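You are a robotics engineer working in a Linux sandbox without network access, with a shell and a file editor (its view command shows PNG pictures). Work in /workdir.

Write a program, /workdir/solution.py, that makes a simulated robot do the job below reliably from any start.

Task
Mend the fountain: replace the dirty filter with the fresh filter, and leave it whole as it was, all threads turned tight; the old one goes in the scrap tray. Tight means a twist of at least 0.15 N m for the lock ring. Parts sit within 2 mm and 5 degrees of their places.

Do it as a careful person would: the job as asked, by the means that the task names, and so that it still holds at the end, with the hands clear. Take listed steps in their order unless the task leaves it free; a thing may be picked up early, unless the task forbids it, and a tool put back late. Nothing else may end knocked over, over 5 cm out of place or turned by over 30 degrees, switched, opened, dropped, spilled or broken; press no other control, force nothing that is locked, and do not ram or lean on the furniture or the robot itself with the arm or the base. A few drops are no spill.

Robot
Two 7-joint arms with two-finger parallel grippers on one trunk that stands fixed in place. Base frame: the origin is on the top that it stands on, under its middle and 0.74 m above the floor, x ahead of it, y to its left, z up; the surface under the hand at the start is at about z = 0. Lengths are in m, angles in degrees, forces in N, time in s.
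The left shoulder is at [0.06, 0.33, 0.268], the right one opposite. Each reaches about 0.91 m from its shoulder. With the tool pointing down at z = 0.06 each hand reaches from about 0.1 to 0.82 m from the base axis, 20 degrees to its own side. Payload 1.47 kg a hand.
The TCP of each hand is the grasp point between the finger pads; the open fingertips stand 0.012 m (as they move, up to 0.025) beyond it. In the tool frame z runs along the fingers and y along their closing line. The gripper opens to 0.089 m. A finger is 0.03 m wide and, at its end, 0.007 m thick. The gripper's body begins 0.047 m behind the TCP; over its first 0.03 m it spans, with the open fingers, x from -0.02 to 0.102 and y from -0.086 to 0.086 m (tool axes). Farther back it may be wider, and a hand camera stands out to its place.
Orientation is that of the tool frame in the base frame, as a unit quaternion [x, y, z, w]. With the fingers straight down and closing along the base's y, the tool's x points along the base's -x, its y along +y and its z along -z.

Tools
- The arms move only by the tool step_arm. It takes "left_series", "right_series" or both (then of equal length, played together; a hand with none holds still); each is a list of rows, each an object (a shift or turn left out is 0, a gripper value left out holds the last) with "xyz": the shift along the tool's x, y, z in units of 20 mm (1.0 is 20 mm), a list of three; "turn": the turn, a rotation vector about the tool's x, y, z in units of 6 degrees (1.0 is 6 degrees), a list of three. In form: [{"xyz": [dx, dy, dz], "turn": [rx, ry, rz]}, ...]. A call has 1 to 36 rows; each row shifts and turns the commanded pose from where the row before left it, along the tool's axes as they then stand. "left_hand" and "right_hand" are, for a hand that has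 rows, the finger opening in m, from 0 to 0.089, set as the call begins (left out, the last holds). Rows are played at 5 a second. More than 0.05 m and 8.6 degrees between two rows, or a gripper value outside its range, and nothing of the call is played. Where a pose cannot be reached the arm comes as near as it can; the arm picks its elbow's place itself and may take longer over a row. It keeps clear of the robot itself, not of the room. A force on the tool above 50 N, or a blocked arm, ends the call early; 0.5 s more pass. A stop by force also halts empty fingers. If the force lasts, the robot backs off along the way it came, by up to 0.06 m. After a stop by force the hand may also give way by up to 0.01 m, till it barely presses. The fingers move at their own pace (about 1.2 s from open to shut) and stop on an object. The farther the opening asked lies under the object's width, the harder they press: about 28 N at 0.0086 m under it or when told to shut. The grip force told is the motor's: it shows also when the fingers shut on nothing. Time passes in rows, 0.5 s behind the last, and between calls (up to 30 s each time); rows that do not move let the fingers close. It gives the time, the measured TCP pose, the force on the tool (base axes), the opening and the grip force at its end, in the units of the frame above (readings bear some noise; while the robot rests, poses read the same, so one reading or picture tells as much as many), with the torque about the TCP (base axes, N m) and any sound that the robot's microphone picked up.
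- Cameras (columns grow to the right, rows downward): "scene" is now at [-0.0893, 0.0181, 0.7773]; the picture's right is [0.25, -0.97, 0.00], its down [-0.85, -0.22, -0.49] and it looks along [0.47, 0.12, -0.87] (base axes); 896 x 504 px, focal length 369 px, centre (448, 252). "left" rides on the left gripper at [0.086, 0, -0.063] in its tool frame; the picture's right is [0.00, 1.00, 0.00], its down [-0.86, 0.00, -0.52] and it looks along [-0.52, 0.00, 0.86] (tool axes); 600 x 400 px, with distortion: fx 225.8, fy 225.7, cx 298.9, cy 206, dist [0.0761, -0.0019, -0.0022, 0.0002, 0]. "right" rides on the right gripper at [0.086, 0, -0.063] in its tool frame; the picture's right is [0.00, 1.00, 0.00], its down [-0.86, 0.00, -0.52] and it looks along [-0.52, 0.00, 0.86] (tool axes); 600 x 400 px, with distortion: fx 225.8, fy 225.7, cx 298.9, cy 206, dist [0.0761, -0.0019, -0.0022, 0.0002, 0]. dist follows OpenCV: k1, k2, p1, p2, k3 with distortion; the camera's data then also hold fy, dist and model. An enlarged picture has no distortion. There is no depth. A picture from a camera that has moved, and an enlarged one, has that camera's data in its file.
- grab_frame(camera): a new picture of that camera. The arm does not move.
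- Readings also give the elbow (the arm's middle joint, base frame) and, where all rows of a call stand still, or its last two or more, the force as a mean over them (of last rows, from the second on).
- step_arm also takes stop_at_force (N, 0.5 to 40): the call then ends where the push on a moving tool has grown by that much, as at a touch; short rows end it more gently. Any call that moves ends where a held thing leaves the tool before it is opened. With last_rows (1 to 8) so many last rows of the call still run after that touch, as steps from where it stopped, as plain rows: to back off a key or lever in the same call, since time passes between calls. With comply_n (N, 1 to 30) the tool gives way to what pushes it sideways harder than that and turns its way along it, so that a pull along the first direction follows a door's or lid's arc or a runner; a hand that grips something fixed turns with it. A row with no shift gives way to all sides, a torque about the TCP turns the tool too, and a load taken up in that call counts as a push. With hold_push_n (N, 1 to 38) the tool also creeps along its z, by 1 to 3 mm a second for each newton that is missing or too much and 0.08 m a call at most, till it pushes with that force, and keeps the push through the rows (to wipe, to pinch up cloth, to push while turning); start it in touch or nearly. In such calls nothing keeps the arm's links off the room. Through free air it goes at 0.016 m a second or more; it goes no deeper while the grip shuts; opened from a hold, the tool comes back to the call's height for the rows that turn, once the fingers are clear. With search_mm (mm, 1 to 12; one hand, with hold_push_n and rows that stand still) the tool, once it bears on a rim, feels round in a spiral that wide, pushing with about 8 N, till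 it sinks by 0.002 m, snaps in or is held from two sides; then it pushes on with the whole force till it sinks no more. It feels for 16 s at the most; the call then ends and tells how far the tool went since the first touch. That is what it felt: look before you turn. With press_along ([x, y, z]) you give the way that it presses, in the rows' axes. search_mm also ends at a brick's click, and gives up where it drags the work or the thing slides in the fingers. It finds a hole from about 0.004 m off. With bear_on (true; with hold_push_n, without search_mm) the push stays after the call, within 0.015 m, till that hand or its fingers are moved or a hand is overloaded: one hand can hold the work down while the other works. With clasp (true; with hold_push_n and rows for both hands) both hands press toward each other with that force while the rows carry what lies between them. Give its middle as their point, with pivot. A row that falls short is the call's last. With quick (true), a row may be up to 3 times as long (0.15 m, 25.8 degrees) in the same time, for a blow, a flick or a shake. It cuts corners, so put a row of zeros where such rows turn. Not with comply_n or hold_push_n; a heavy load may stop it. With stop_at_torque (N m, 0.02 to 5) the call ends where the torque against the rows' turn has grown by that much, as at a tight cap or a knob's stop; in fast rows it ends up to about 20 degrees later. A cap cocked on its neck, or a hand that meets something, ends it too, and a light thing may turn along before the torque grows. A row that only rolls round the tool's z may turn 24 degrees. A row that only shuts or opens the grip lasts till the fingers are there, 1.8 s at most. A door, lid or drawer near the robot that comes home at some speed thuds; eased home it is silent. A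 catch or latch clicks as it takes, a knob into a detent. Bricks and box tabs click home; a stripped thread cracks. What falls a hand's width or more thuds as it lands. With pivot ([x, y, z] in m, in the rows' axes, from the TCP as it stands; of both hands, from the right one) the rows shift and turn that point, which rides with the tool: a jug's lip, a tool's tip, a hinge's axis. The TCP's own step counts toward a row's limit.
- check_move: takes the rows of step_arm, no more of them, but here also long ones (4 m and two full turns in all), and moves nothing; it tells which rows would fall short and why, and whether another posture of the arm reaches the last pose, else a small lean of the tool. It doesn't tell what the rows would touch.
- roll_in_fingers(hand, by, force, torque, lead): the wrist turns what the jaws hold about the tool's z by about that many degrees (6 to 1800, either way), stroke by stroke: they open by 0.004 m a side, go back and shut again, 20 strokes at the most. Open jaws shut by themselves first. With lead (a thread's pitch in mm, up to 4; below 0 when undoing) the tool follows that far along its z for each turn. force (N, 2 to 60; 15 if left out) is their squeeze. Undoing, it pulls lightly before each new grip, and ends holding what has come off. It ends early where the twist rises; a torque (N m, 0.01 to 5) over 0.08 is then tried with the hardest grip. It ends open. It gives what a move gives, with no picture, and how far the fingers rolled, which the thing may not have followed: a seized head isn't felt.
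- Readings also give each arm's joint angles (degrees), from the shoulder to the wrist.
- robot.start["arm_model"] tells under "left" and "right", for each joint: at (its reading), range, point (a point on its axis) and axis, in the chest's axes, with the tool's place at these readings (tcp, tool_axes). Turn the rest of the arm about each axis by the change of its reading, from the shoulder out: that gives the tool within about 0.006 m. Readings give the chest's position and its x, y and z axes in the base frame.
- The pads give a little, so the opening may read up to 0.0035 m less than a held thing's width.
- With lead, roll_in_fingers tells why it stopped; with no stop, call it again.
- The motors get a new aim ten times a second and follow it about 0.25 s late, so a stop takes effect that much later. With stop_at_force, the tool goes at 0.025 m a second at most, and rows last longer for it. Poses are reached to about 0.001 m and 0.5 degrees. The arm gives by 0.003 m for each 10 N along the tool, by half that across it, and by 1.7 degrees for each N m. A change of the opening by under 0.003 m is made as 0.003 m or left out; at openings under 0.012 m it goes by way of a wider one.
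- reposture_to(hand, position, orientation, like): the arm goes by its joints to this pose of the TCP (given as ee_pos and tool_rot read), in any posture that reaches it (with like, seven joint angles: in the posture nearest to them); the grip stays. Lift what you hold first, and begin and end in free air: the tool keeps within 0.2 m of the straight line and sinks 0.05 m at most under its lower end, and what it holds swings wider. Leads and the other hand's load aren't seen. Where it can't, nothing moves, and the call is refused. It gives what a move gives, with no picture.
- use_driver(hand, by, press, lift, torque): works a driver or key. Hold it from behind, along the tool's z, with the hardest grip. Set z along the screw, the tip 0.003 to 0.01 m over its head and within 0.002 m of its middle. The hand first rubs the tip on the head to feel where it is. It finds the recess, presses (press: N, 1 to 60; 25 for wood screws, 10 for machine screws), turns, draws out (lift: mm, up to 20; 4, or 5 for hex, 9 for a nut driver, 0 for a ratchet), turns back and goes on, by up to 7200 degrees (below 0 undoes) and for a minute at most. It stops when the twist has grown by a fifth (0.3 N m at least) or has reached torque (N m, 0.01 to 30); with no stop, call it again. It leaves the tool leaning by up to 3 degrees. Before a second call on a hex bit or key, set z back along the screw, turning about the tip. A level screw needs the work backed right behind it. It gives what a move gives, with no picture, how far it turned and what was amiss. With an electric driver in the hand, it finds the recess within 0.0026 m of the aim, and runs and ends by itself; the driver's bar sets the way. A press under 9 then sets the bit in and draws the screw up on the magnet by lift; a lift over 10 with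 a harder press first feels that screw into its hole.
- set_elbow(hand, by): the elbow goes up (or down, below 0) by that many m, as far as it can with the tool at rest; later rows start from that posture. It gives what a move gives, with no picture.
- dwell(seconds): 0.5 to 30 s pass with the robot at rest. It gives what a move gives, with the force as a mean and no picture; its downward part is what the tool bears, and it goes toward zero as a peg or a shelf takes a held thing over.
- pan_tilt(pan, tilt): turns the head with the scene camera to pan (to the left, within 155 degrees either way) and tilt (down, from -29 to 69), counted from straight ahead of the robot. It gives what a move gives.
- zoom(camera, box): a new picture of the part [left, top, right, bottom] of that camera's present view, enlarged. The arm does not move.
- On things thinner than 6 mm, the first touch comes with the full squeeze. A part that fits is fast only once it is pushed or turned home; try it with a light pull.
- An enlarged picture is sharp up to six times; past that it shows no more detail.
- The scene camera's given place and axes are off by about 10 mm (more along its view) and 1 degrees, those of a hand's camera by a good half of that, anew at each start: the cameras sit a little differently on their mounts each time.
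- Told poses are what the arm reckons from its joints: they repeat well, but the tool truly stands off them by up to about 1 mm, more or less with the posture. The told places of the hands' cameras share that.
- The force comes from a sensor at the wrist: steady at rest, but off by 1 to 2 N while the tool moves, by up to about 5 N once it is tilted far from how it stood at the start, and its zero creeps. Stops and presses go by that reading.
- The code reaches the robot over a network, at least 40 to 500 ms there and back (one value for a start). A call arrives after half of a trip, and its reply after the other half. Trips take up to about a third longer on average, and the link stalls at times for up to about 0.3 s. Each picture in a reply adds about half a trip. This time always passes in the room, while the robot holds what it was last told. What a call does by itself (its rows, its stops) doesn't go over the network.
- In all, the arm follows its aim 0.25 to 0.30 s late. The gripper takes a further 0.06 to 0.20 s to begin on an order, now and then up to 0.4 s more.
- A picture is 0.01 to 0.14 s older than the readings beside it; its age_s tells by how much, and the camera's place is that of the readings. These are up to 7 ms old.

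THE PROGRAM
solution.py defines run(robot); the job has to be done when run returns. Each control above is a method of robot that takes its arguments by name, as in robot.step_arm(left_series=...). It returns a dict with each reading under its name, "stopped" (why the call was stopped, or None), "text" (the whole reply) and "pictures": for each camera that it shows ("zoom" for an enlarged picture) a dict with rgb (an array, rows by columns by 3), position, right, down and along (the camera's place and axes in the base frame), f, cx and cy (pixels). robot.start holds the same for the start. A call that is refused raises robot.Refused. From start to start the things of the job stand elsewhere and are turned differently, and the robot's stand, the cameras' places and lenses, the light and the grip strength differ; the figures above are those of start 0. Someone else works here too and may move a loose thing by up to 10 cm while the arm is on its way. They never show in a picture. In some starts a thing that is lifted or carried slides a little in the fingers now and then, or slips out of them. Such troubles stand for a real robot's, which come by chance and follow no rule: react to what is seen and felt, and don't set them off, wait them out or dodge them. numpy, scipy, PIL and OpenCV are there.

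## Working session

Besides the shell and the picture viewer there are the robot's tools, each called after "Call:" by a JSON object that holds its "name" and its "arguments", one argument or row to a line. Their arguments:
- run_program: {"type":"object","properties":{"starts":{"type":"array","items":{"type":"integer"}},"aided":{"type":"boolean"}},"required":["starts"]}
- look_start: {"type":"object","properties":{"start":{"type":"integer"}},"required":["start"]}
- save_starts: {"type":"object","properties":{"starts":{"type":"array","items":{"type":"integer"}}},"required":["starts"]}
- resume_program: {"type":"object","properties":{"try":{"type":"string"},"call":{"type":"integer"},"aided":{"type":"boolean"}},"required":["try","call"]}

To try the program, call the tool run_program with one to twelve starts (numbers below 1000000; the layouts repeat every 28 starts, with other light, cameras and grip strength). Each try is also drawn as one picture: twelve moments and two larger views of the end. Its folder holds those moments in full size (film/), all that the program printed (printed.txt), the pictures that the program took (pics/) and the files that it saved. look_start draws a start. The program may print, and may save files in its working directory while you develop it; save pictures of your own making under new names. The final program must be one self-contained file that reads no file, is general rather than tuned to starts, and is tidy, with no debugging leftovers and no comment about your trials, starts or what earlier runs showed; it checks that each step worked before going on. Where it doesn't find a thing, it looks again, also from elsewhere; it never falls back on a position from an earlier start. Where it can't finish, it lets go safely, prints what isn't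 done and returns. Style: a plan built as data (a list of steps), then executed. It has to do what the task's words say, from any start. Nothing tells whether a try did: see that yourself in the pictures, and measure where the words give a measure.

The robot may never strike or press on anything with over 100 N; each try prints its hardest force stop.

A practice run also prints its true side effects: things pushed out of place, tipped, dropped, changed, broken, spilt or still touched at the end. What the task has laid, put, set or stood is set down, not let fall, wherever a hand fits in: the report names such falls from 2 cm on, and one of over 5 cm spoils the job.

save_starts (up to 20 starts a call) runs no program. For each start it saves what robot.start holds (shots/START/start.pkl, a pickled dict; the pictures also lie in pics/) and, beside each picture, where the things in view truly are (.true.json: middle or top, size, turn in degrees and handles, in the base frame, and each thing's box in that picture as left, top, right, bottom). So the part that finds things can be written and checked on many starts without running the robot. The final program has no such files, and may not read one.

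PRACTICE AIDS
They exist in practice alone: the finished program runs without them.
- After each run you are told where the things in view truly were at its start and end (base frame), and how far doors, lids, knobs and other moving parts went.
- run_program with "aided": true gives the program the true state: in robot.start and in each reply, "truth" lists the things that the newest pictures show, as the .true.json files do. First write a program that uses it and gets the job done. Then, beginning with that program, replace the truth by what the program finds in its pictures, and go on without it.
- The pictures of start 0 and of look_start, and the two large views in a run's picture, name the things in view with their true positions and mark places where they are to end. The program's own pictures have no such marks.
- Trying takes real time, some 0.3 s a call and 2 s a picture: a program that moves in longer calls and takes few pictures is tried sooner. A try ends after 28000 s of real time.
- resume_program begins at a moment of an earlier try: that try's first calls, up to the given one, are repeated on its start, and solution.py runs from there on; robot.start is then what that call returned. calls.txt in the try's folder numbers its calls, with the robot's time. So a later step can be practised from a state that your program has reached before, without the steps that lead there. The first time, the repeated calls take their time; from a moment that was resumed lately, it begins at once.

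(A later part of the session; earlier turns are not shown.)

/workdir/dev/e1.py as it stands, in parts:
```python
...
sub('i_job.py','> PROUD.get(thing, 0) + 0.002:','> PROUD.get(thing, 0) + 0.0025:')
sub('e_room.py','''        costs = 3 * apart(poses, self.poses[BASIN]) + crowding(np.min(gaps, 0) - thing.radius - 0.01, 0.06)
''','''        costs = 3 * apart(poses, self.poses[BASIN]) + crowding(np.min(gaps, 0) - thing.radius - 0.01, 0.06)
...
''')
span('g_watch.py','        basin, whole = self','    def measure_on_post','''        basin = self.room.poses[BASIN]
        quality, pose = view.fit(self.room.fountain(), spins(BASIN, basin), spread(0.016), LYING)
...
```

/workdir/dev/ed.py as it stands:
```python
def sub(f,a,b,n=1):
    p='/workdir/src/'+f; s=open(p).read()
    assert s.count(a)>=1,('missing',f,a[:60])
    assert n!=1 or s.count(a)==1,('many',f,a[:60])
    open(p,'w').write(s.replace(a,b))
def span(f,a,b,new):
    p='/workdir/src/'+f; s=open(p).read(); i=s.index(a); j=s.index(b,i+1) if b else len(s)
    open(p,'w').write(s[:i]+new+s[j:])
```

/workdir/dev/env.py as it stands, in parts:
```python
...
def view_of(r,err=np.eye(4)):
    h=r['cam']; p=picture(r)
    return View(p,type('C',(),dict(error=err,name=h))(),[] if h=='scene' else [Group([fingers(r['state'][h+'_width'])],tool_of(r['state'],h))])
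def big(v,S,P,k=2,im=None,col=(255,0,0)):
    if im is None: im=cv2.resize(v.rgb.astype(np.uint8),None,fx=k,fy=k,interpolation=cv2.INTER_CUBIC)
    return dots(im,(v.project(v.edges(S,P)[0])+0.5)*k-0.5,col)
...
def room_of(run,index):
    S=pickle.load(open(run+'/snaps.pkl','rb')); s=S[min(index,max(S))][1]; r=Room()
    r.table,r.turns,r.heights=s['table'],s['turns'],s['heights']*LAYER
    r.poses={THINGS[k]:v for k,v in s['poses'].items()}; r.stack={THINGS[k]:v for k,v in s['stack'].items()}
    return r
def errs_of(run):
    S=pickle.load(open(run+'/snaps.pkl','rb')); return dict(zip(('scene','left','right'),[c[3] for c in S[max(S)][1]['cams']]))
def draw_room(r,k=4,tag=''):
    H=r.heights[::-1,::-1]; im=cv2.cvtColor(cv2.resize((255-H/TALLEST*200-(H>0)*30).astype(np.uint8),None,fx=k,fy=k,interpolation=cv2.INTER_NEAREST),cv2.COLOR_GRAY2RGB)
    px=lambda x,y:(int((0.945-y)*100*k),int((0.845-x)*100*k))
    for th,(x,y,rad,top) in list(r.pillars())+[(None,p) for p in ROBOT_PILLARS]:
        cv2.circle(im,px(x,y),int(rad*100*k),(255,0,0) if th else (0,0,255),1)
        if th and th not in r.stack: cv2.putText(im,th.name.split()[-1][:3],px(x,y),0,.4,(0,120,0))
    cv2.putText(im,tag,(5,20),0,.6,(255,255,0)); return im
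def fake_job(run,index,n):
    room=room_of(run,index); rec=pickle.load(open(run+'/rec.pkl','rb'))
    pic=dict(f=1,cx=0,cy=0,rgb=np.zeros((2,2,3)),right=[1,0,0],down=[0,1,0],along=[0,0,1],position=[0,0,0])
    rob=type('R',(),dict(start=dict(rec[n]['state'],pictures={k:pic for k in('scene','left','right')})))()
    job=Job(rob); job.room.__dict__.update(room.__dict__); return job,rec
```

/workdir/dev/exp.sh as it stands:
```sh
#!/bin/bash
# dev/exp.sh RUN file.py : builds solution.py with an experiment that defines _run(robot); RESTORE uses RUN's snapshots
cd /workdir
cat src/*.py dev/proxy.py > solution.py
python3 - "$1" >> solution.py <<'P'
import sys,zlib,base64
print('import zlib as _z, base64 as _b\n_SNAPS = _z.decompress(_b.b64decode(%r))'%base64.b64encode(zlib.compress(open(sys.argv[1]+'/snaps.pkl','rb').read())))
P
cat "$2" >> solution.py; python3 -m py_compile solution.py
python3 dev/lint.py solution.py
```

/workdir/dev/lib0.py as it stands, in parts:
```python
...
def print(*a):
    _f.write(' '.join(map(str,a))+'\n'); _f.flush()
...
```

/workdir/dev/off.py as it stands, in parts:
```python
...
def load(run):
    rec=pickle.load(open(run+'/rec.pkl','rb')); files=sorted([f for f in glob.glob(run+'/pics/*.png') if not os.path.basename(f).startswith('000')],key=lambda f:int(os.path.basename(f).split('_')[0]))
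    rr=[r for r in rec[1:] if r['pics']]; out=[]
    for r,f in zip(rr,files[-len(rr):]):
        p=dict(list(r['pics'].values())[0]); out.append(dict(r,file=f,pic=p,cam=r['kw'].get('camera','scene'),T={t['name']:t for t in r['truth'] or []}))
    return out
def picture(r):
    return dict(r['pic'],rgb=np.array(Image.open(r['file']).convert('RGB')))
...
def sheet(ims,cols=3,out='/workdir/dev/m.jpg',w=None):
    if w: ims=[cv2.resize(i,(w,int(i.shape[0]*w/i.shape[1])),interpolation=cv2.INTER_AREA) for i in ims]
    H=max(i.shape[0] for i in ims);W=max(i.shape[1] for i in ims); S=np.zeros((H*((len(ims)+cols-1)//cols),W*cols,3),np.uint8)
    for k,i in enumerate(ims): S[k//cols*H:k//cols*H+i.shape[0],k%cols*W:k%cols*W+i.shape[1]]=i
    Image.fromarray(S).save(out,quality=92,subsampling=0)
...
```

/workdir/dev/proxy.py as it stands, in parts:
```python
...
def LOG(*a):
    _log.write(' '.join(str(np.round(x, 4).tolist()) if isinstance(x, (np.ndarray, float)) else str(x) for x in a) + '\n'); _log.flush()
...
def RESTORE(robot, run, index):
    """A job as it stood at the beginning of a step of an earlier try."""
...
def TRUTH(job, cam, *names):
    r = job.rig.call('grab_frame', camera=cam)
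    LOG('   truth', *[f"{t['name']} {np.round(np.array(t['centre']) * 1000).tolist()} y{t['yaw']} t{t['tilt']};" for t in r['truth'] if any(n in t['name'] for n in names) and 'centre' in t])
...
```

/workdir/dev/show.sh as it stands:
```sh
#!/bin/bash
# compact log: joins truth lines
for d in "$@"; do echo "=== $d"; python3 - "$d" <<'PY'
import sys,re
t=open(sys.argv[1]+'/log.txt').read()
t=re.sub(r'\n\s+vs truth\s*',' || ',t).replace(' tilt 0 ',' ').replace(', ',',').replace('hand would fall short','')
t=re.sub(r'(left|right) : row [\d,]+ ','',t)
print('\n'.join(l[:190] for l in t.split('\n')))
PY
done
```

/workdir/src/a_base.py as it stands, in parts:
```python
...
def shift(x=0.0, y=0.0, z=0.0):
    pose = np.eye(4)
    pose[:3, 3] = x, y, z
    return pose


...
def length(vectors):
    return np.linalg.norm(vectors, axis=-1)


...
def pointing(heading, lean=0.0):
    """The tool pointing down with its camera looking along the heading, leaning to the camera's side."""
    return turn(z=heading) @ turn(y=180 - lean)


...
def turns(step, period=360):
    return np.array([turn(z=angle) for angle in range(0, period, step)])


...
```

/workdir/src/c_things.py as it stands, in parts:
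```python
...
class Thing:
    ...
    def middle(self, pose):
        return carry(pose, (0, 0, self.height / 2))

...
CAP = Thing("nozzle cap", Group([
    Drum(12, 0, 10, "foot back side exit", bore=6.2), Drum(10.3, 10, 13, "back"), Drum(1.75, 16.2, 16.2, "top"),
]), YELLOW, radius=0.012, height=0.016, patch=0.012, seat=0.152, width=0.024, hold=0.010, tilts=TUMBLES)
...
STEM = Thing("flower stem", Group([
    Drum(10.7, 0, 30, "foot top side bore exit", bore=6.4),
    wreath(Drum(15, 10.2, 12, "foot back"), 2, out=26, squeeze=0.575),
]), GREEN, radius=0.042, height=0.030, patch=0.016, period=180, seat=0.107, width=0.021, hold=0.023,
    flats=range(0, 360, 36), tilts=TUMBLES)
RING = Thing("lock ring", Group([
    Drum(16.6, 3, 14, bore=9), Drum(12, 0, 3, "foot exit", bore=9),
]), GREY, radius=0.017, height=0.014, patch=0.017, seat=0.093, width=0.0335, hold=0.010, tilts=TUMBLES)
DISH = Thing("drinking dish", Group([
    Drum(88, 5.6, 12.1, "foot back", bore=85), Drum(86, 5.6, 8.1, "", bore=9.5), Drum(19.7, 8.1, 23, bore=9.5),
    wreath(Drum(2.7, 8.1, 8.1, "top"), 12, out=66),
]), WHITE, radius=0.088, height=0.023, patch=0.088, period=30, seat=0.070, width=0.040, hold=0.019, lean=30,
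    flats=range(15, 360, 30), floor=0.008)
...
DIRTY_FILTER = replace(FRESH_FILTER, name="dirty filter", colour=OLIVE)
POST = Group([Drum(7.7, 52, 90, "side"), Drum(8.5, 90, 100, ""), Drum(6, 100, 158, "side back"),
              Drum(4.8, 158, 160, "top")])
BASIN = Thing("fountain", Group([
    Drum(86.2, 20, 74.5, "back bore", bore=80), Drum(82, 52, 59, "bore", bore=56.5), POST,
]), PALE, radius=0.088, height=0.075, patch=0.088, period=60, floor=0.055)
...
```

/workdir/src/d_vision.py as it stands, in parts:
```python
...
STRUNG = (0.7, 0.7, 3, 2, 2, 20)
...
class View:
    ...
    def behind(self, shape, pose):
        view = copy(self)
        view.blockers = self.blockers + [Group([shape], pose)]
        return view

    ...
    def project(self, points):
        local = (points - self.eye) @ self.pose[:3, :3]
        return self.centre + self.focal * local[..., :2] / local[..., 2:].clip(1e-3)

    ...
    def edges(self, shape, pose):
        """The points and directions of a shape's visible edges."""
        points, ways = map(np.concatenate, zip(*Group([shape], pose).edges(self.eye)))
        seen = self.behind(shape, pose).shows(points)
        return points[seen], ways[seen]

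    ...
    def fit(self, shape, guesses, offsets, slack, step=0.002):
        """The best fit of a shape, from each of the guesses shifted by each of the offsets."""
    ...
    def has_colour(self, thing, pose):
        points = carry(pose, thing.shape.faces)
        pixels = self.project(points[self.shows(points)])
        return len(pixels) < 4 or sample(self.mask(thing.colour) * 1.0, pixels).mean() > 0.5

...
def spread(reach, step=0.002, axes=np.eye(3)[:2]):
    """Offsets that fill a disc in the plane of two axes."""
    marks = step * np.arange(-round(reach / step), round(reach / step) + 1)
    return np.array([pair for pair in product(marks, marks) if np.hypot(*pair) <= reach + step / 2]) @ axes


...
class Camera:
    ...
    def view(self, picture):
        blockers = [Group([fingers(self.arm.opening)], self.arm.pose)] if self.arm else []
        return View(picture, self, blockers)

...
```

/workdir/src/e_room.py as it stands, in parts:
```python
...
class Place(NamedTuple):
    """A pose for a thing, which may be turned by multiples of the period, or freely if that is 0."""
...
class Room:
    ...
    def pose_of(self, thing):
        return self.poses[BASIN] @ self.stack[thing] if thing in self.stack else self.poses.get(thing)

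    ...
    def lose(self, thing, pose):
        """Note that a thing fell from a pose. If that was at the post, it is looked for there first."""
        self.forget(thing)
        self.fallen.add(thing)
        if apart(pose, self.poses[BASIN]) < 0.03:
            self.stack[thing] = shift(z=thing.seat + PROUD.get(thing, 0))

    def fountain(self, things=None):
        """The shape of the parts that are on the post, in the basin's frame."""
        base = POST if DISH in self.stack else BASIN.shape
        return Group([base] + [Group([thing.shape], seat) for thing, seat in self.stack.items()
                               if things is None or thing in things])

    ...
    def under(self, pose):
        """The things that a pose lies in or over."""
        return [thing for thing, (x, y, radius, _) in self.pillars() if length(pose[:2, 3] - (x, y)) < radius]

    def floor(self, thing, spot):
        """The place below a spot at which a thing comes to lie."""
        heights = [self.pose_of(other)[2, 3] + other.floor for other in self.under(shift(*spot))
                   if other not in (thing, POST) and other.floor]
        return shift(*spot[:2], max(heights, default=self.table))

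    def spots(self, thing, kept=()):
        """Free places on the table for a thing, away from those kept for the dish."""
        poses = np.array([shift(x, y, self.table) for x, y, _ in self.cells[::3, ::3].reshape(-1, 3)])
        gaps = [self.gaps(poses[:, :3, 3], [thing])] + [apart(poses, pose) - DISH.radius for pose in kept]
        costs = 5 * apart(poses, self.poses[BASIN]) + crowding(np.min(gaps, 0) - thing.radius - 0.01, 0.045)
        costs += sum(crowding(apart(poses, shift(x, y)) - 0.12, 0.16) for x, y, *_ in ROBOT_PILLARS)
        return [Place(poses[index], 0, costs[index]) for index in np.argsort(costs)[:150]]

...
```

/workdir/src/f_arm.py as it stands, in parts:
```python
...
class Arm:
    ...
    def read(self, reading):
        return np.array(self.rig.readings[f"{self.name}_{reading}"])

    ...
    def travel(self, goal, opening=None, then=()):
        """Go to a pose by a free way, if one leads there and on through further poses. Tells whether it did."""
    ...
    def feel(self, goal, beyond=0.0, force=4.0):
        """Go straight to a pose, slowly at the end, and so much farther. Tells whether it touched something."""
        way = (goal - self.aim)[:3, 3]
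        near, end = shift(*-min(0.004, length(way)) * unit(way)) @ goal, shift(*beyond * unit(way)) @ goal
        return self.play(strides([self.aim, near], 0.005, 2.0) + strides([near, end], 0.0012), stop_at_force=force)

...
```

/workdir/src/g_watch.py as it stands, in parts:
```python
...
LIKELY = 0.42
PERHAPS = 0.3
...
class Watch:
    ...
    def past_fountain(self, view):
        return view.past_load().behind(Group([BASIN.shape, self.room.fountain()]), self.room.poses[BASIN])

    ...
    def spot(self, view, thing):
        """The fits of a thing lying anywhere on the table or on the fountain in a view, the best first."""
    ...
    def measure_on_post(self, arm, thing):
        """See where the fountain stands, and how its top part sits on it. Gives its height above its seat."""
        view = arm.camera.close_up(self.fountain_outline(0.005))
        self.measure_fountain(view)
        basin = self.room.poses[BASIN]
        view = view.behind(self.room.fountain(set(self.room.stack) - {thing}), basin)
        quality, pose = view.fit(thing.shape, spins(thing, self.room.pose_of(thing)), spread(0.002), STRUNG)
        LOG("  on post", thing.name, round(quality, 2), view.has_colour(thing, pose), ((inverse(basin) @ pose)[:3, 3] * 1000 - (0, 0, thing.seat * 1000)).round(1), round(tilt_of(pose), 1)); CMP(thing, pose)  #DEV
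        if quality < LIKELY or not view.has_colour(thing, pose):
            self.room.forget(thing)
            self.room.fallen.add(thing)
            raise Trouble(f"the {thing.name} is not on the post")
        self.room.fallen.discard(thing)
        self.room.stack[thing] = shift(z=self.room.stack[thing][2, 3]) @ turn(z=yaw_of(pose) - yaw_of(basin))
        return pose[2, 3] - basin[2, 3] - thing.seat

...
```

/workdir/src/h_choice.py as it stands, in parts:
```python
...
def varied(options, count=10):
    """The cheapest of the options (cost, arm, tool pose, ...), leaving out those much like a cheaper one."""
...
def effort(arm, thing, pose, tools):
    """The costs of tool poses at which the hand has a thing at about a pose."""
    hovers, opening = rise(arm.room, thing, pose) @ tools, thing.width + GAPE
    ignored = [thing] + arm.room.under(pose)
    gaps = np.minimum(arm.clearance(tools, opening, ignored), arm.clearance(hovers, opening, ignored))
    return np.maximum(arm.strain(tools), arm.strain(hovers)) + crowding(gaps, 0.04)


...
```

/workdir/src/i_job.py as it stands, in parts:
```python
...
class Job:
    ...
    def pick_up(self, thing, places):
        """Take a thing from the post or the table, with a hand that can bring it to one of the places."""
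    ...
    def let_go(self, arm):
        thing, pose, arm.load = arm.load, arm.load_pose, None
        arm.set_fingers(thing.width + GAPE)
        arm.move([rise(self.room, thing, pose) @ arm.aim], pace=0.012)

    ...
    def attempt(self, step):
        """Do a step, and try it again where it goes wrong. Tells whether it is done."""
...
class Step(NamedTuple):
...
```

```bash
cd /workdir && python3 - <<'P'
import sys; sys.path.insert(0,'dev')
from ed import *
sub('e_room.py','''        heights = [self.pose_of(other)[2, 3] + other.floor for other in self.under(shift(*spot))
                   if other not in (thing, POST) and other.floor]''','''        heights = [self.pose_of(base)[2, 3] + base.floor for base in self.under(shift(*spot))
                   if base not in (thing, POST) and base.floor]''')
P
grep  "on post lock" runs/03[0-5]*/log.txt | awk '{print $6,$1,$7}' | sort | head -20 | tr '\n' ';'; cat dev/env.py; grep -n "t=" runs/035_start15/log.txt
```

```text
0.48 runs/035_start38/log.txt: True;0.5 runs/035_start38/log.txt: True;0.51 runs/035_start17/log.txt: True;0.51 runs/035_start32/log.txt: True;0.51 runs/035_start38/log.txt: True;0.53 runs/035_start32/log.txt: True;0.54 runs/033_start3/log.txt: True;0.54 runs/033_start41/log.txt: True;0.55 runs/035_start10/log.txt: True;0.55 runs/035_start14/log.txt: True;0.56 runs/035_start14/log.txt: True;0.57 runs/035_start14/log.txt: True;0.57 runs/035_start14/log.txt: True;0.57 runs/035_start18/log.txt: True;0.57 runs/035_start22/log.txt: True;0.58 runs/033_start3/log.txt: True;0.58 runs/035_start19/log.txt: True;0.59 runs/035_start14/log.txt: True;0.59 runs/035_start15/log.txt: True;0.59 runs/035_start32/log.txt: True;import glob as _g
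LOG=print
for _f in sorted(_g.glob('/workdir/src/*.py')): exec(compile(open(_f).read(),_f,'exec'))
exec(open('/workdir/dev/off.py').read())
def view_of(r,err=np.eye(4)):
    h=r['cam']; p=picture(r)
    return View(p,type('C',(),dict(error=err,name=h))(),[] if h=='scene' else [Group([fingers(r['state'][h+'_width'])],tool_of(r['state'],h))])
def big(v,S,P,k=2,im=None,col=(255,0,0)):
    if im is None: im=cv2.resize(v.rgb.astype(np.uint8),None,fx=k,fy=k,interpolation=cv2.INTER_CUBIC)
    return dots(im,(v.project(v.edges(S,P)[0])+0.5)*k-0.5,col)
def truth0(s):
    T={}
    for c in('scene','left','right'): T.update({t['name']:t for t in json.load(open(f'/workdir/shots/{s%28}/pics/000_{c}.true.json'))['things']})
    return T
THINGS={t.name:t for t in STACK+[FRESH_FILTER,BASIN,TRAY]}
def room_of(run,index):
    S=pickle.load(open(run+'/snaps.pkl','rb')); s=S[min(index,max(S))][1]; r=Room()
    r.table,r.turns,r.heights=s['table'],s['turns'],s['heights']*LAYER
    r.poses={THINGS[k]:v for k,v in s['poses'].items()}; r.stack={THINGS[k]:v for k,v in s['stack'].items()}
    return r
def errs_of(run):
    S=pickle.load(open(run+'/snaps.pkl','rb')); return dict(zip(('scene','left','right'),[c[3] for c in S[max(S)][1]['cams']]))
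def draw_room(r,k=4,tag=''):
    H=r.heights[::-1,::-1]; im=cv2.cvtColor(cv2.resize((255-H/TALLEST*200-(H>0)*30).astype(np.uint8),None,fx=k,fy=k,interpolation=cv2.INTER_NEAREST),cv2.COLOR_GRAY2RGB)
    px=lambda x,y:(int((0.945-y)*100*k),int((0.845-x)*100*k))
    for th,(x,y,rad,top) in list(r.pillars())+[(None,p) for p in ROBOT_PILLARS]:
        cv2.circle(im,px(x,y),int(rad*100*k),(255,0,0) if th else (0,0,255),1)
        if th and th not in r.stack: cv2.putText(im,th.name.split()[-1][:3],px(x,y),0,.4,(0,120,0))
    cv2.putText(im,tag,(5,20),0,.6,(255,255,0)); return im
def fake_job(run,index,n):
    room=room_of(run,index); rec=pickle.load(open(run+'/rec.pkl','rb'))
    pic=dict(f=1,cx=0,cy=0,rgb=np.zeros((2,2,3)),right=[1,0,0],down=[0,1,0],along=[0,0,1],position=[0,0,0])
    rob=type('R',(),dict(start=dict(rec[n]['state'],pictures={k:pic for k in('scene','left','right')})))()
    job=Job(rob); job.room.__dict__.update(room.__dict__); return job,rec
1:[0] t=0.0 0 survey the table
4:[35] t=63.8 1 calibrate the cameras
23:[65] t=134.1 2 find the scrap tray
26:[65] t=134.1 3 free the fresh filter if the fountain stands on it
27:[65] t=134.1 4 find the fresh filter
30:[65] t=134.1 5 pull off the nozzle cap
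51:[91] t=193.7 6 take off the petal ring
64:[106] t=225.8 7 take off the flower stem
77:[122] t=263.4 8 unscrew the lock ring
91:[180] t=473.5 9 take off the drinking dish
104:[195] t=515.8 10 put the dirty filter in the scrap tray
119:[211] t=556.4 11 put in the fresh filter
138:[232] t=612.8 12 put back the drinking dish
151:[254] t=664.7 13 put back the lock ring
167:[271] t=701.1 14 tighten the lock ring
181:[323] t=871.6 15 put back the flower stem
197:[342] t=917.4 16 put back the petal ring
213:[358] t=947.2 17 put back the nozzle cap
229:[373] t=977.5 18 press the nozzle cap home
244:[383] t=995.7 19 take the hands clear
```

```bash
cd /workdir && cat dev/off.py | head -40; grep -A1 -E "(on post|measure|load left|load right) lock" runs/035_start38/log.txt runs/035_start17/log.txt | grep -v '^--' | paste - - | cut -c1-200
```

```text
import sys,pickle,glob,json,os
from PIL import Image
np.set_printoptions(precision=2,suppress=True,linewidth=170)
MOUNT=np.eye(4); MOUNT[:3]=np.transpose([[0,1,0],[-0.8563,0,-0.5165],[-0.5165,0,0.8563],[0.086,0,-0.063]])
def tool_of(st,h):
    T=shift(*st[h+'_ee_pos']);T[:3,:3]=Rotation.from_quat(st[h+'_tool_rot']).as_matrix();return T
def load(run):
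    rec=pickle.load(open(run+'/rec.pkl','rb')); files=sorted([f for f in glob.glob(run+'/pics/*.png') if not os.path.basename(f).startswith('000')],key=lambda f:int(os.path.basename(f).split('_')[0]))
    rr=[r for r in rec[1:] if r['pics']]; out=[]
    for r,f in zip(rr,files[-len(rr):]):
        p=dict(list(r['pics'].values())[0]); out.append(dict(r,file=f,pic=p,cam=r['kw'].get('camera','scene'),T={t['name']:t for t in r['truth'] or []}))
    return out
def picture(r):
    return dict(r['pic'],rgb=np.array(Image.open(r['file']).convert('RGB')))
def picfile(f):
    return dict(json.load(open(f[:-4]+'.json')),rgb=np.array(Image.open(f).convert('RGB')))
def sheet(ims,cols=3,out='/workdir/dev/m.jpg',w=None):
    if w: ims=[cv2.resize(i,(w,int(i.shape[0]*w/i.shape[1])),interpolation=cv2.INTER_AREA) for i in ims]
    H=max(i.shape[0] for i in ims);W=max(i.shape[1] for i in ims); S=np.zeros((H*((len(ims)+cols-1)//cols),W*cols,3),np.uint8)
    for k,i in enumerate(ims): S[k//cols*H:k//cols*H+i.shape[0],k%cols*W:k%cols*W+i.shape[1]]=i
    Image.fromarray(S).save(out,quality=92,subsampling=0)
def dots(im,px,col=(255,0,0)):
    for u,v in px: cv2.circle(im,(int(round(u)),int(round(v))),1,col,-1)
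    return im

def big(v,S,P,k=2,blockers=()):
    im=cv2.resize(v.rgb,None,fx=k,fy=k,interpolation=cv2.INTER_CUBIC)
    return dots(im,(v.project(visible_edges(v,S,P,blockers)[0])+0.5)*k-0.5)
runs/035_start38/log.txt:  on post lock ring 0.48 True [0.2, -0.1, -0.0] 0.1	runs/035_start38/log.txt-      vs truth  [0.4, 0.1, 1.0]  tilt 0 [152]
runs/035_start38/log.txt:  load right lock ring 0.72 0.68 [0.3, -0.3, 0.3] [-0.1, -0.3, 0.0]	runs/035_start38/log.txt-      vs truth  [-0.8, -0.1, 0.3]  tilt 0 [201]
runs/035_start38/log.txt:  measure lock ring 0.79 True	runs/035_start38/log.txt-      vs truth  [-0.7, -0.4, 0.8]  tilt 0 [206]
runs/035_start38/log.txt:  measure lock ring 0.75 True	runs/035_start38/log.txt-      vs truth  [-0.7, -0.3, 0.8]  tilt 0 [275]
runs/035_start38/log.txt:  load right lock ring 0.73 0.68 [0.0, 0.2, -0.0] [0.0, -0.1, -0.0]	runs/035_start38/log.txt-      vs truth  [-0.1, 0.3, 0.7]  tilt 0 [282]
runs/035_start38/log.txt:  load right lock ring 0.32 0.34 [-0.0, 0.3, -0.1] [0.1, 0.1, 0.0]	runs/035_start38/log.txt-      vs truth  [-0.4, -0.3, 0.7]  tilt 0 [287]
runs/035_start38/log.txt:  on post lock ring 0.5 True [0.0, -0.0, 6.0] 0.3	runs/035_start38/log.txt-      vs truth  [-0.6, -0.7, 0.9]  tilt 0 [290]
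runs/035_start38/log.txt:  on post lock ring 0.51 True [0.1, -0.1, 5.8] 0.3	runs/035_start38/log.txt-      vs truth  [-0.4, -0.6, 0.8]  tilt 0 [293]
runs/035_start38/log.txt:  on post lock ring 0.62 True [0.1, -0.0, -0.0] 0.3	runs/035_start38/log.txt-      vs truth  [-0.5, -0.5, 0.8]  tilt 0 [342]
runs/035_start17/log.txt:  on post lock ring 0.63 True [-0.0, 0.0, -0.3] 0.1	runs/035_start17/log.txt-      vs truth  [0.7, 0.2, 0.1]  tilt 0 [125]
runs/035_start17/log.txt:  load left lock ring 0.69 0.07 [-1.1, 0.1, -2.3] [-0.2, -1.3, -0.0]	runs/035_start17/log.txt-      vs truth  [-1.1, 0.2, -0.4]  tilt 0 [170]
runs/035_start17/log.txt:  measure lock ring 0.65 True	runs/035_start17/log.txt-      vs truth  [0.1, -0.5, 0.4]  tilt 0 [175]
runs/035_start17/log.txt:  measure lock ring 0.71 True	runs/035_start17/log.txt-      vs truth  [0.2, -0.4, 0.6]  tilt 0 [246]
runs/035_start17/log.txt:  load left lock ring 0.63 0.58 [-0.2, -0.4, -0.2] [-0.1, 0.1, 0.0]	runs/035_start17/log.txt-      vs truth  [-0.5, -0.4, -0.4]  tilt 0 [253]
runs/035_start17/log.txt:  load left lock ring 0.33 0.32 [-0.0, -0.1, 0.0] [0.0, 0.1, 0.0]	runs/035_start17/log.txt-      vs truth  [-0.2, -0.5, 0.2]  tilt 0 [256]
runs/035_start17/log.txt:  on post lock ring 0.62 True [0.1, 0.0, 6.0] 0.2	runs/035_start17/log.txt-      vs truth  [0.5, 0.3, 0.2]  tilt 0 [259]
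runs/035_start17/log.txt:  on post lock ring 0.51 True [0.0, 0.1, 5.8] 0.2	runs/035_start17/log.txt-      vs truth  [0.4, 0.1, -0.0]  tilt 0 [262]
runs/035_start17/log.txt:  on post lock ring 0.64 True [-0.0, 0.0, -0.2] 0.2	runs/035_start17/log.txt-      vs truth  [0.3, 0.4, -0.2]  tilt 0 [309]
```

```bash
cd /workdir && cat > dev/t.py <<'P'
exec(open('/workdir/dev/env.py').read())
ims=[]
for run,ns in (('runs/035_start38',(152,290,275)),('runs/035_start17',(262,309,175))):
    R={r['n']:r for r in load(run)}; E=errs_of(run); room=room_of(run,8)
    for n in ns:
        r=R[n]; v=view_of(r,E[r['cam']]); t=r['T']['lock ring']; P=shift(*np.array(t['centre'])-(0,0,.007))
        on=P[2,3]>.05
        if on: v=v.behind(room.fountain({DISH,DIRTY_FILTER}),room.poses[BASIN])
        q,P=v.fit(RING.shape,[P],spread(.002),STRUNG); print(n,round(q,2))
        k=4; raw=cv2.resize(picture(r)['rgb'],None,fx=k,fy=k,interpolation=cv2.INTER_CUBIC); im=big(v,RING.shape,P,k,raw.copy())
        c=(v.project(RING.middle(P))*k).astype(int); h=int(0.03*v.focal/length(P[:3,3]-v.eye)*k)
        ims+= [cv2.resize(i[max(0,c[1]-h):c[1]+h,max(0,c[0]-h):c[0]+h],(300,300),interpolation=cv2.INTER_AREA) for i in (raw,im)]
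sheet(ims,6)
P
python3 dev/t.py
```

```text
152 0.49
290 0.55
275 0.8
262 0.56
309 0.58
175 0.7
```

View /workdir/dev/m.jpg

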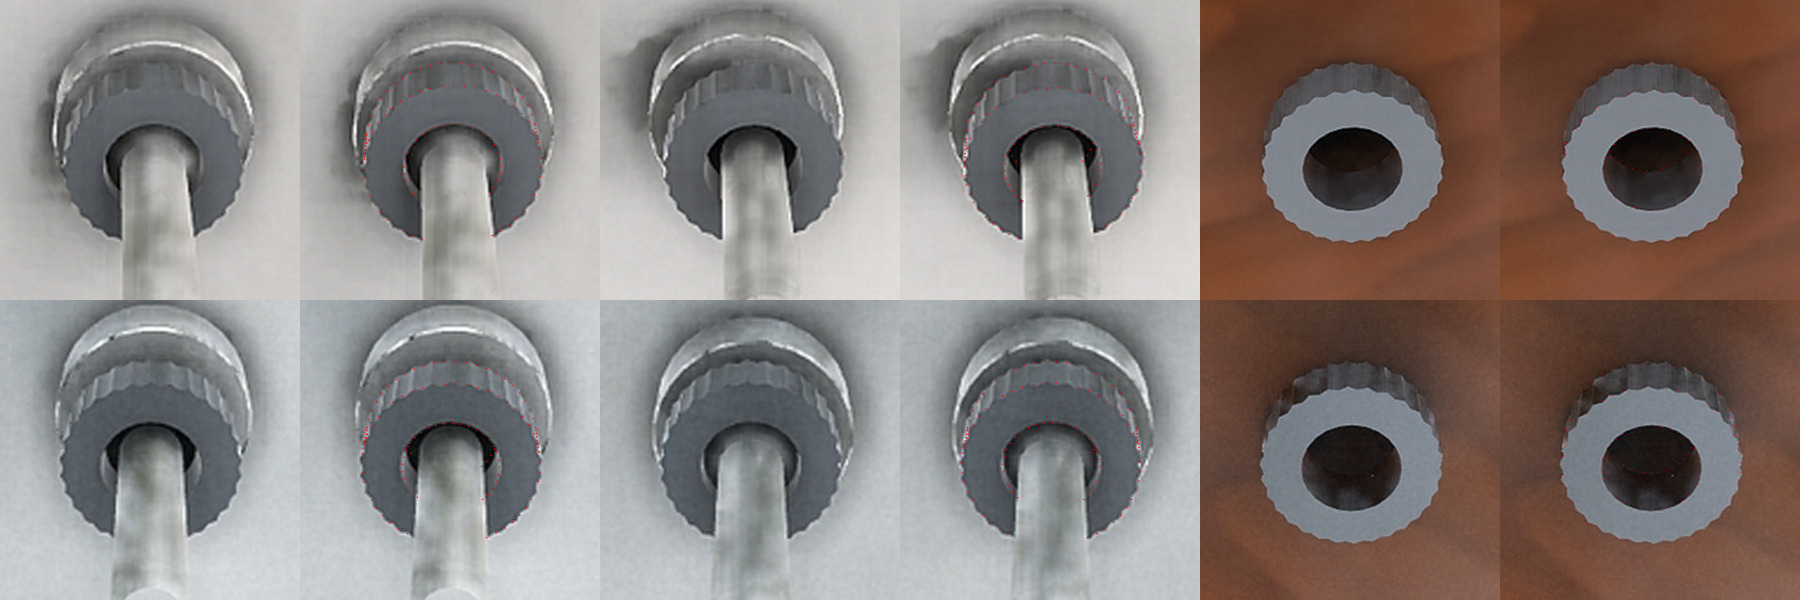

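```bash
cd /workdir && python3 - <<'P'
import sys; sys.path.insert(0,'dev')
from ed import *
sub('g_watch.py',"        if quality < LIKELY or not view.has_colour(thing, pose):","        if quality < (LIKELY if thing in self.room.fallen else PERHAPS) or not view.has_colour(thing, pose):")
P
cat > dev/x.py <<'P'
def _run(robot):
    job = RESTORE(robot, None, 10); room = job.room
    for thing in (CAP, RING, STEM):
        LOG('==== tip', thing.name)
        pose = room.poses[thing]
        arm = job.pick_up(thing, [Place(pose)])
        opts = []
        for place in room.spots(thing):
            tools = place.pose @ shift(z=0.045) @ turns(15) @ pointing(0, -80)
            opts += zip(place.cost + effort(arm, thing, place.pose, tools), repeat(arm), tools)
        for _, tool in varied(opts):
            if arm.travel(shift(z=0.05) @ tool, then=[tool]): break
        else: return LOG('no way')
        arm.feel(tool); P = arm.load_pose; job.let_go(arm); room.lose(thing, P)
        TRUTH(job, arm.name, thing.name)
        LOG('==== park', thing.name, PROXY.n, job.attempt(Step('park', Job.park, [thing])))
        TRUTH(job, arm.name, thing.name)
P
dev/exp.sh runs/035_start15 dev/x.py
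```

```text
(no output)
```

Call:
{"name": "resume_program", "arguments": {
  "try": "035_start15",
  "call": 195,
  "aided": true
}}

```text
start 15: the program ran to its end; ended at 721 s after 105 calls; force stops 0; side effects: none; picture: runs/038_start15/film.png
truly, at the start (base frame, m): fountain basin middle [0.276, 0.12, 0.077], turned -128.0 degrees; drinking dish middle [0.276, 0.12, 0.078], turned -128.0 degrees; fresh filter middle [0.287, -0.188, 0.008], turned -94.0 degrees; flower stem middle [0.276, 0.12, 0.119], turned -128.0 degrees; petal ring middle [0.276, 0.12, 0.141], turned -128.0 degrees; lock ring middle [0.276, 0.12, 0.097], turned -128.0 degrees; nozzle cap middle [0.276, 0.12, 0.157], turned -128.0 degrees; scrap top [0.327, 0.368, 0.001], turned -99.0 degrees; fountain leaflet middle [0.551, 0.028, 0.13], turned -103.0 degrees; scrap tray middle [0.327, 0.368, 0.008], turned -99.0 degrees; clay flowerpot middle [0.44, 0.604, 0.05], turned -99.0 degrees
truly, at the end (base frame, m): fountain basin middle [0.276, 0.12, 0.077], turned -128.0 degrees; drinking dish middle [0.181, 0.58, 0.008], turned -45.0 degrees; fresh filter middle [0.287, -0.188, 0.008], turned -94.0 degrees; flower stem middle [0.33, -0.051, 0.012], turned -30.0 degrees; petal ring middle [0.18, -0.05, 0.004], turned -75.0 degrees; lock ring middle [0.569, 0.574, 0.004], turned -74.0 degrees; nozzle cap middle [0.397, -0.127, 0.005], turned -164.0 degrees; dirty filter middle [0.276, 0.12, 0.06], turned -128.0 degrees; scrap top [0.327, 0.368, 0.001], turned -99.0 degrees; fountain leaflet middle [0.551, 0.028, 0.13], turned -103.0 degrees; steel cat dish middle [0.536, -0.332, 0.018], turned -99.0 degrees; steel cat dish middle [0.258, -0.431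, 0.018], turned -99.0 degrees; scrap tray middle [0.327, 0.368, 0.008], turned -99.0 degrees
park: no hand can get at the nozzle cap
park: no hand can get at the nozzle cap
park: no hand can get at the nozzle cap
park: no hand can get at the nozzle cap
park: no hand can get at the nozzle cap
park: no hand can get at the lock ring
park: no hand can get at the lock ring
park: no hand can get at the lock ring
park: no hand can get at the lock ring
park: no hand can get at the lock ring
```

```bash
cd /workdir && dev/show.sh runs/038_start15
```

```text
=== runs/038_start15
==== tip nozzle cap
  holds nozzle cap [('l',1.3,120)] 37
  measure nozzle cap 0.97 0 || [-0.2,0.4,0.9]  [7]
  seized 0.0239 [0.1,0.8,0.4] [0.2,-0.2,0.2]
   truth nozzle cap [397.0,-127.0,5.0] y-164.0 t0;
    tumbles [(0.65,0),(0.66,93),(0.89,161),(0.83,179)]
    tumbles [(0.28,0),(0.74,89),(0.31,160),(0.26,180)]
    tumbles [(0.17,0),(0.77,88),(0.3,160),(0.2,180)]
    tumbles [(0.29,0),(0.71,90),(0.26,159),(0.15,180)]
  search nozzle cap scene 0.89
    tumbles [(0.97,0),(0.72,84),(0.61,164),(0.68,176)]
  measure nozzle cap 0.97 0 || [3.4,0.1,0.8]  [24]
  holds nozzle cap [('l',inf,0)] 0
TROUBLE [24] no hand can get at the nozzle cap pop
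  holds nozzle cap [('l',inf,0)] 0
TROUBLE [26] no hand can get at the nozzle cap pop
  holds nozzle cap [('l',inf,0)] 0
TROUBLE [28] no hand can get at the nozzle cap pop
  holds nozzle cap [('l',inf,0)] 0
TROUBLE [30] no hand can get at the nozzle cap pop
  holds nozzle cap [('l',inf,0)] 0
TROUBLE [32] no hand can get at the nozzle cap pop
==== park nozzle cap 18 False
   truth nozzle cap [397.0,-127.0,5.0] y-164.0 t0;
==== tip lock ring
  holds lock ring [('l',0.7,-150)] 17
  measure lock ring 0.74 0 || [0.6,0.8,1.1]  [38]
  seized 0.0338 [-0.3,0.3,0.5] [0.1,-0.3,0.6]
   truth lock ring [569.0,574.0,4.0] y-74.0 t180;
    tumbles [(0.37,0),(0.34,93),(0.47,159),(0.26,179)]
    tumbles [(0.49,0),(0.4,94),(0.45,165),(0.4,176)]
    tumbles [(0.15,0),(0.13,92),(0.15,159),(0.15,178)]
    tumbles [(0.2,0),(0.42,84),(0.25,157),(0.21,178)]
    tumbles [(0.18,0),(0.74,102),(0.27,163),(0.19,178)]
    tumbles [(0.18,0),(0.69,83),(0.22,158),(0.25,176)]
  search lock ring scene 0.69
    tumbles [(0.13,0),(0.65,87),(0.17,158),(0.08,177)]
  measure lock ring 0.65 87 || [-355.0,-399.4,66.1]  tilt 180 [53]
  holds lock ring [('l',inf,126)] 0
TROUBLE [53] no hand can get at the lock ring pop
  holds lock ring [('l',inf,126)] 0
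TROUBLE [55] no hand can get at the lock ring pop
  holds lock ring [('l',inf,126)] 0
TROUBLE [57] no hand can get at the lock ring pop
  holds lock ring [('l',inf,126)] 0
TROUBLE [59] no hand can get at the lock ring pop
  holds lock ring [('l',inf,126)] 0
TROUBLE [61] no hand can get at the lock ring pop
==== park lock ring 48 False
   truth lock ring [569.0,574.0,4.0] y-74.0 t180;
==== tip flower stem
  holds flower stem [('r',0.5,165)] 9
  measure flower stem 0.89 0 || [1.8,0.5,1.1] 0 [67]
  seized 0.0209 [-0.2,0.3,0.3] [0.3,0.0,-0.4]
   truth flower stem [428.0,20.0,12.0] y-104.0 t0;
    tumbles [(0.5,0),(0.3,92),(0.27,155),(0.41,178)]
    tumbles [(0.19,0),(0.39,93),(0.41,156),(0.23,170)]
    tumbles [(0.48,0),(0.45,89),(0.24,153),(0.4,178)]
    tumbles [(0.22,0),(0.52,89),(0.2,161),(0.23,176)]
  search flower stem scene 0.5
    tumbles [(0.71,0),(0.41,94),(0.46,156),(0.58,179)]
  measure flower stem 0.71 0 || [0.8,1.0,0.9] 1 [86]
  holds flower stem [('r',3.9,-67)] 10
  check right [0.4288,0.0211,0.0388] -67 8 (row 4: joint 6,7 at its end (1 is at the shoulder); short by 0.136 m and 27.0 degrees; another posture of the arm reaches the last pose)
  check right [0.4288,0.0211,0.0388] -67 8 (row 6: joint 6,7 at its end (1 is at the shoulder); short by 0.111 m and 31.0 degrees; another posture of the arm reaches the last pose)
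    tumbles [(0.81,0),(0.44,89),(0.48,159),(0.62,179)]
  measure flower stem 0.81 0 || [0.6,0.3,1.3] 0 [92]
  seized 0.0209 [-0.2,0.5,-0.0] [0.3,-0.3,0.4]
  load left flower stem 0.73 0.71 [0.4,0.2,0.3] [-0.1,-0.1,0.5] || [0.0,0.1,0.7] -1 [99]
  set down True [0.3,-0.4,-0.5] [0.33,-0.05,-0.0022]
    tumbles [(0.75,0),(0.31,88),(0.52,168),(0.5,180)]
  measure flower stem 0.75 0 || [0.6,-0.2,1.0] 0 [104]
==== park flower stem 80 True
   truth flower stem [330.0,-51.0,12.0] y-30.0 t0;
real 179 cpu 26 {'check_move': [14,6.8],'step_arm': [49,108.1],'zoom': [9,10.7],'grab_frame': [29,24.1],'set_elbow': [4,3.7]}
```

View /workdir/runs/038_start15/film.png

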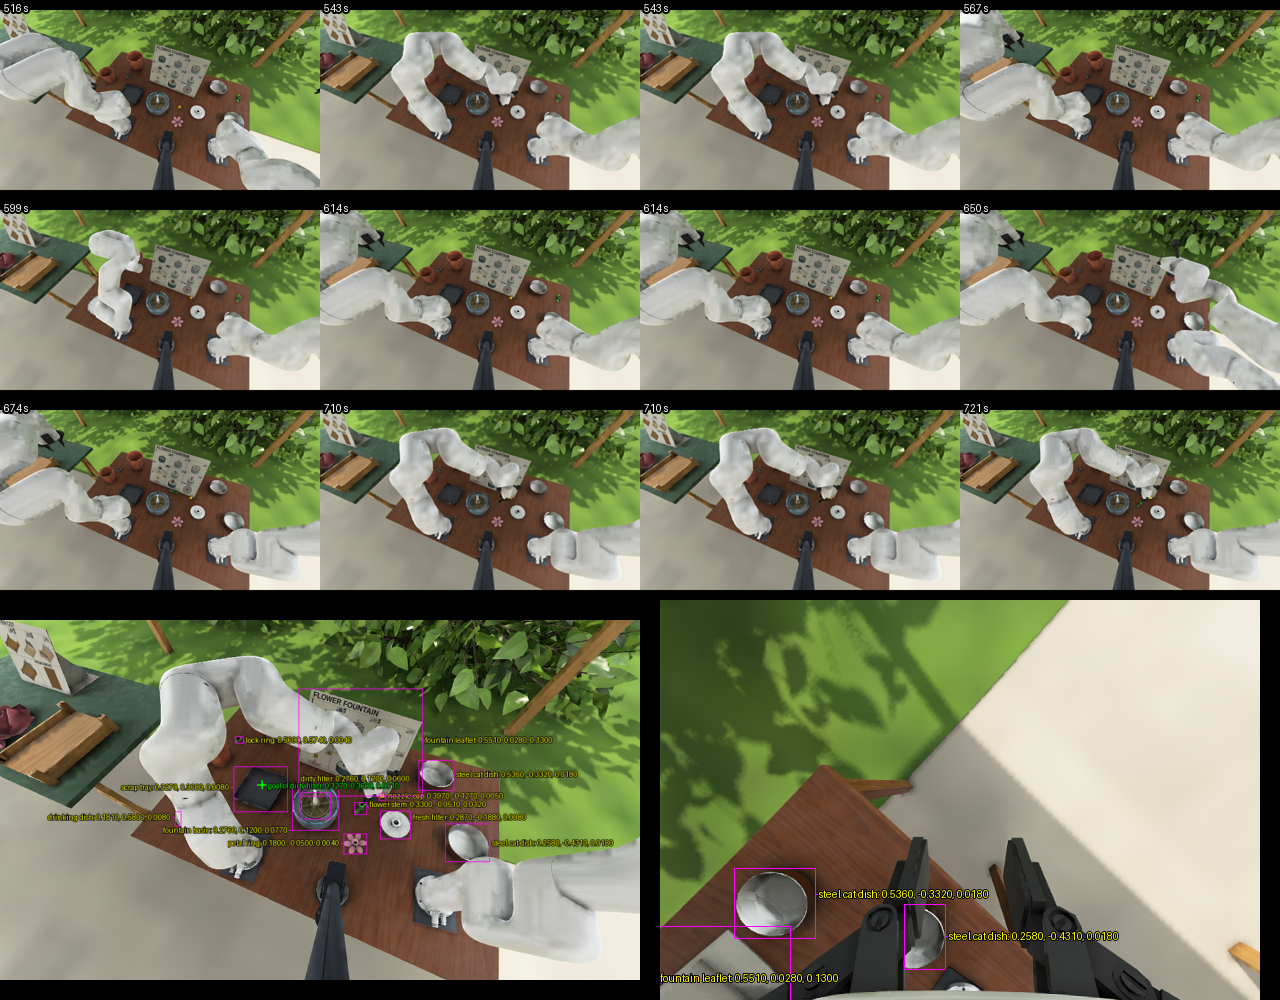

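```bash
cd /workdir && cat > dev/t.py <<'P'
exec(open('/workdir/dev/env.py').read())
base='runs/035_start15'; job,_=fake_job(base,10,195); room=job.room; E=errs_of(base)
R={r['n']:r for r in load('runs/038_start15')}; print([(n,r['cam'],r['name']) for n,r in R.items()])
room.poses[CAP]=shift(.397,-.127,room.table); room.lose(RING,shift(1,1))
ims=[draw_room(room,5)]
for n in (52,53):
    r=R[n]; v=view_of(r,E[r['cam']]); v.camera.arm=None
    im=cv2.resize(picture(r)['rgb'],None,fx=1,fy=1)
    for q,P in job.watch.spot(v,RING): print(n,q,P[:3,3],len(job.watch.past_fountain(v).edges(RING.shape,P)[0])); big(job.watch.past_fountain(v),RING.shape,P,1,im)
    ims.append(im)
sheet(ims,2)
P
python3 dev/t.py
```

```text
[(7, 'left', 'zoom'), (18, 'left', 'grab_frame'), (23, 'scene', 'grab_frame'), (24, 'scene', 'zoom'), (25, 'left', 'grab_frame'), (26, 'right', 'grab_frame'), (27, 'left', 'grab_frame'), (28, 'right', 'grab_frame'), (29, 'left', 'grab_frame'), (30, 'right', 'grab_frame'), (31, 'left', 'grab_frame'), (32, 'right', 'grab_frame'), (33, 'left', 'grab_frame'), (34, 'right', 'grab_frame'), (35, 'left', 'grab_frame'), (38, 'left', 'zoom'), (48, 'left', 'grab_frame'), (52, 'scene', 'grab_frame'), (53, 'scene', 'zoom'), (54, 'left', 'grab_frame'), (55, 'right', 'grab_frame'), (56, 'left', 'grab_frame'), (57, 'right', 'grab_frame'), (58, 'left', 'grab_frame'), (59, 'right', 'grab_frame'), (60, 'left', 'grab_frame'), (61, 'right', 'grab_frame'), (62, 'left', 'grab_frame'), (63, 'right', 'grab_frame'), (64, 'left', 'grab_frame'), (67, 'right', 'zoom'), (80, 'right', 'grab_frame'), (85, 'scene', 'grab_frame'), (86, 'scene', 'zoom'), (92, 'left', 'zoom'), (99, 'left', 'zoom'), (104, 'left', 'zoom'), (105, 'right', 'grab_frame')]Traceback (most recent call last):
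  File "/workdir/dev/t.py", line 5, in <module>
    ims=[draw_room(room,5)]
         ~~~~~~~~~^^^^^^^^
  File "<string>", line 28, in draw_room
AttributeError: 'Group' object has no attribute 'name'. Did you mean: 'frame'?
```

View /workdir/dev/m.jpg

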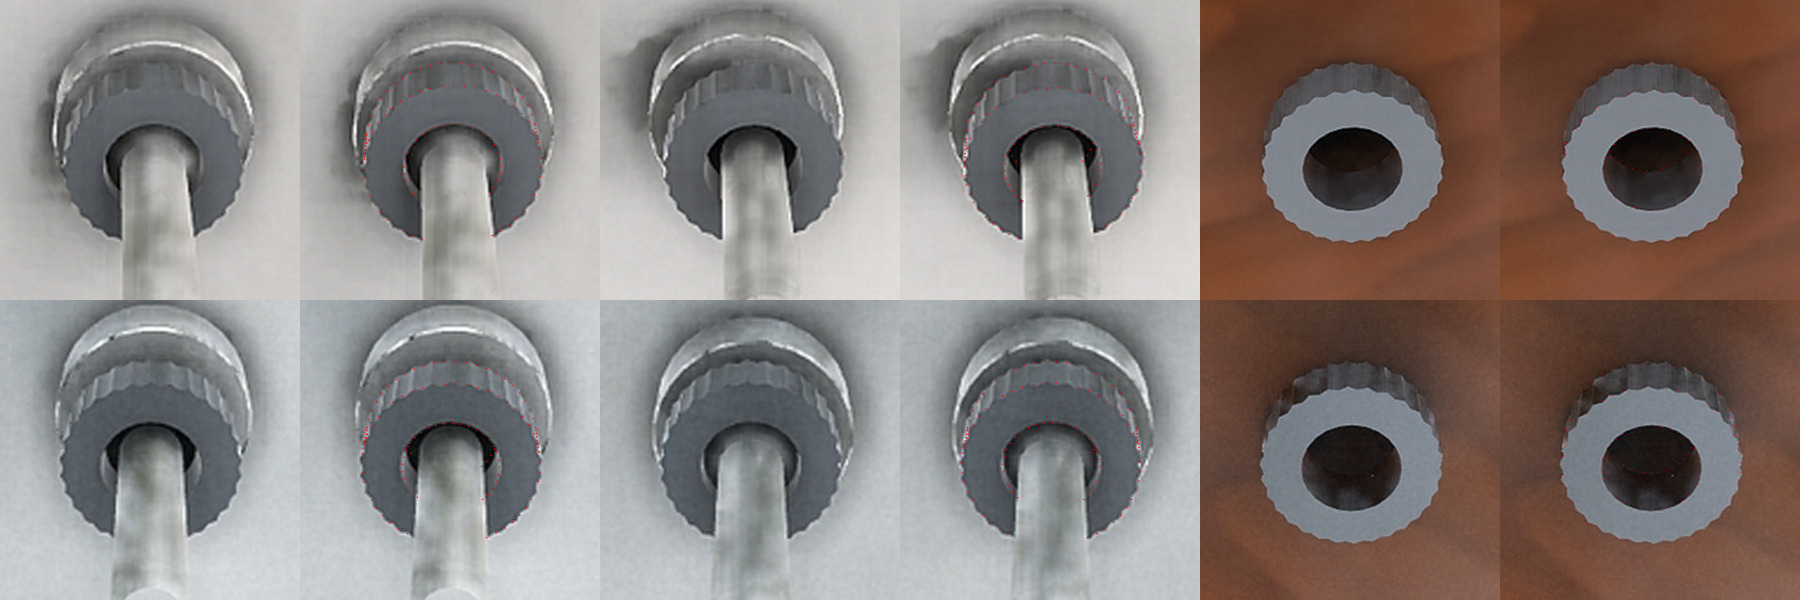

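```bash
cd /workdir && sed -i 's/if th and th not in r.stack:/if th and th is not POST and th not in r.stack:/' dev/env.py && python3 dev/t.py | tail -n +2
```

```text
    tumbles [(0.37, 0), (0.34, 93), (0.47, 159), (0.26, 179)]
    tumbles [(0.49, 0), (0.4, 94), (0.45, 165), (0.4, 176)]
    tumbles [(0.15, 0), (0.13, 92), (0.15, 159), (0.15, 178)]
    tumbles [(0.2, 0), (0.42, 84), (0.25, 157), (0.21, 178)]
    tumbles [(0.18, 0), (0.74, 102), (0.27, 163), (0.19, 178)]
    tumbles [(0.18, 0), (0.69, 83), (0.22, 158), (0.25, 176)]
52 0.6939346123804098 [0.2  0.17 0.07] 157
52 0.48772873913452464 [ 0.56  0.57 -0.  ] 139
52 0.47332634350682107 [0.7  0.13 0.02] 177
52 0.42163051121637607 [ 0.29 -0.5   0.01] 163
52 0.266342298998917 [0.23 0.06 0.07] 158
52 0.0 [ 0.8  -0.22 -0.  ] 138
    tumbles [(0.14, 0), (0.5, 89), (0.14, 158), (0.14, 175)]
    tumbles [(0.06, 0), (0.41, 76), (0.09, 159), (0.1, 170)]
    tumbles [(0.11, 0), (0.24, 92), (0.23, 153), (0.15, 178)]
    tumbles [(0.26, 0), (0.24, 89), (0.21, 157), (0.22, 178)]
    tumbles [(0.09, 0), (0.52, 77), (0.17, 158), (0.11, 175)]
    tumbles [(0.12, 0), (0.41, 78), (0.12, 158), (0.13, 179)]
53 0.5165882326341065 [0.31 0.08 0.07] 168
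53 0.41305374602582917 [0.28 0.17 0.07] 178
53 0.4086129917163993 [0.27 0.4  0.02] 183
53 0.2620520185029822 [0.24 0.31 0.  ] 146
53 0.23727564879027305 [0.32 0.3  0.02] 109
53 0.1441229218679599 [0.12 0.27 0.02] 188
```

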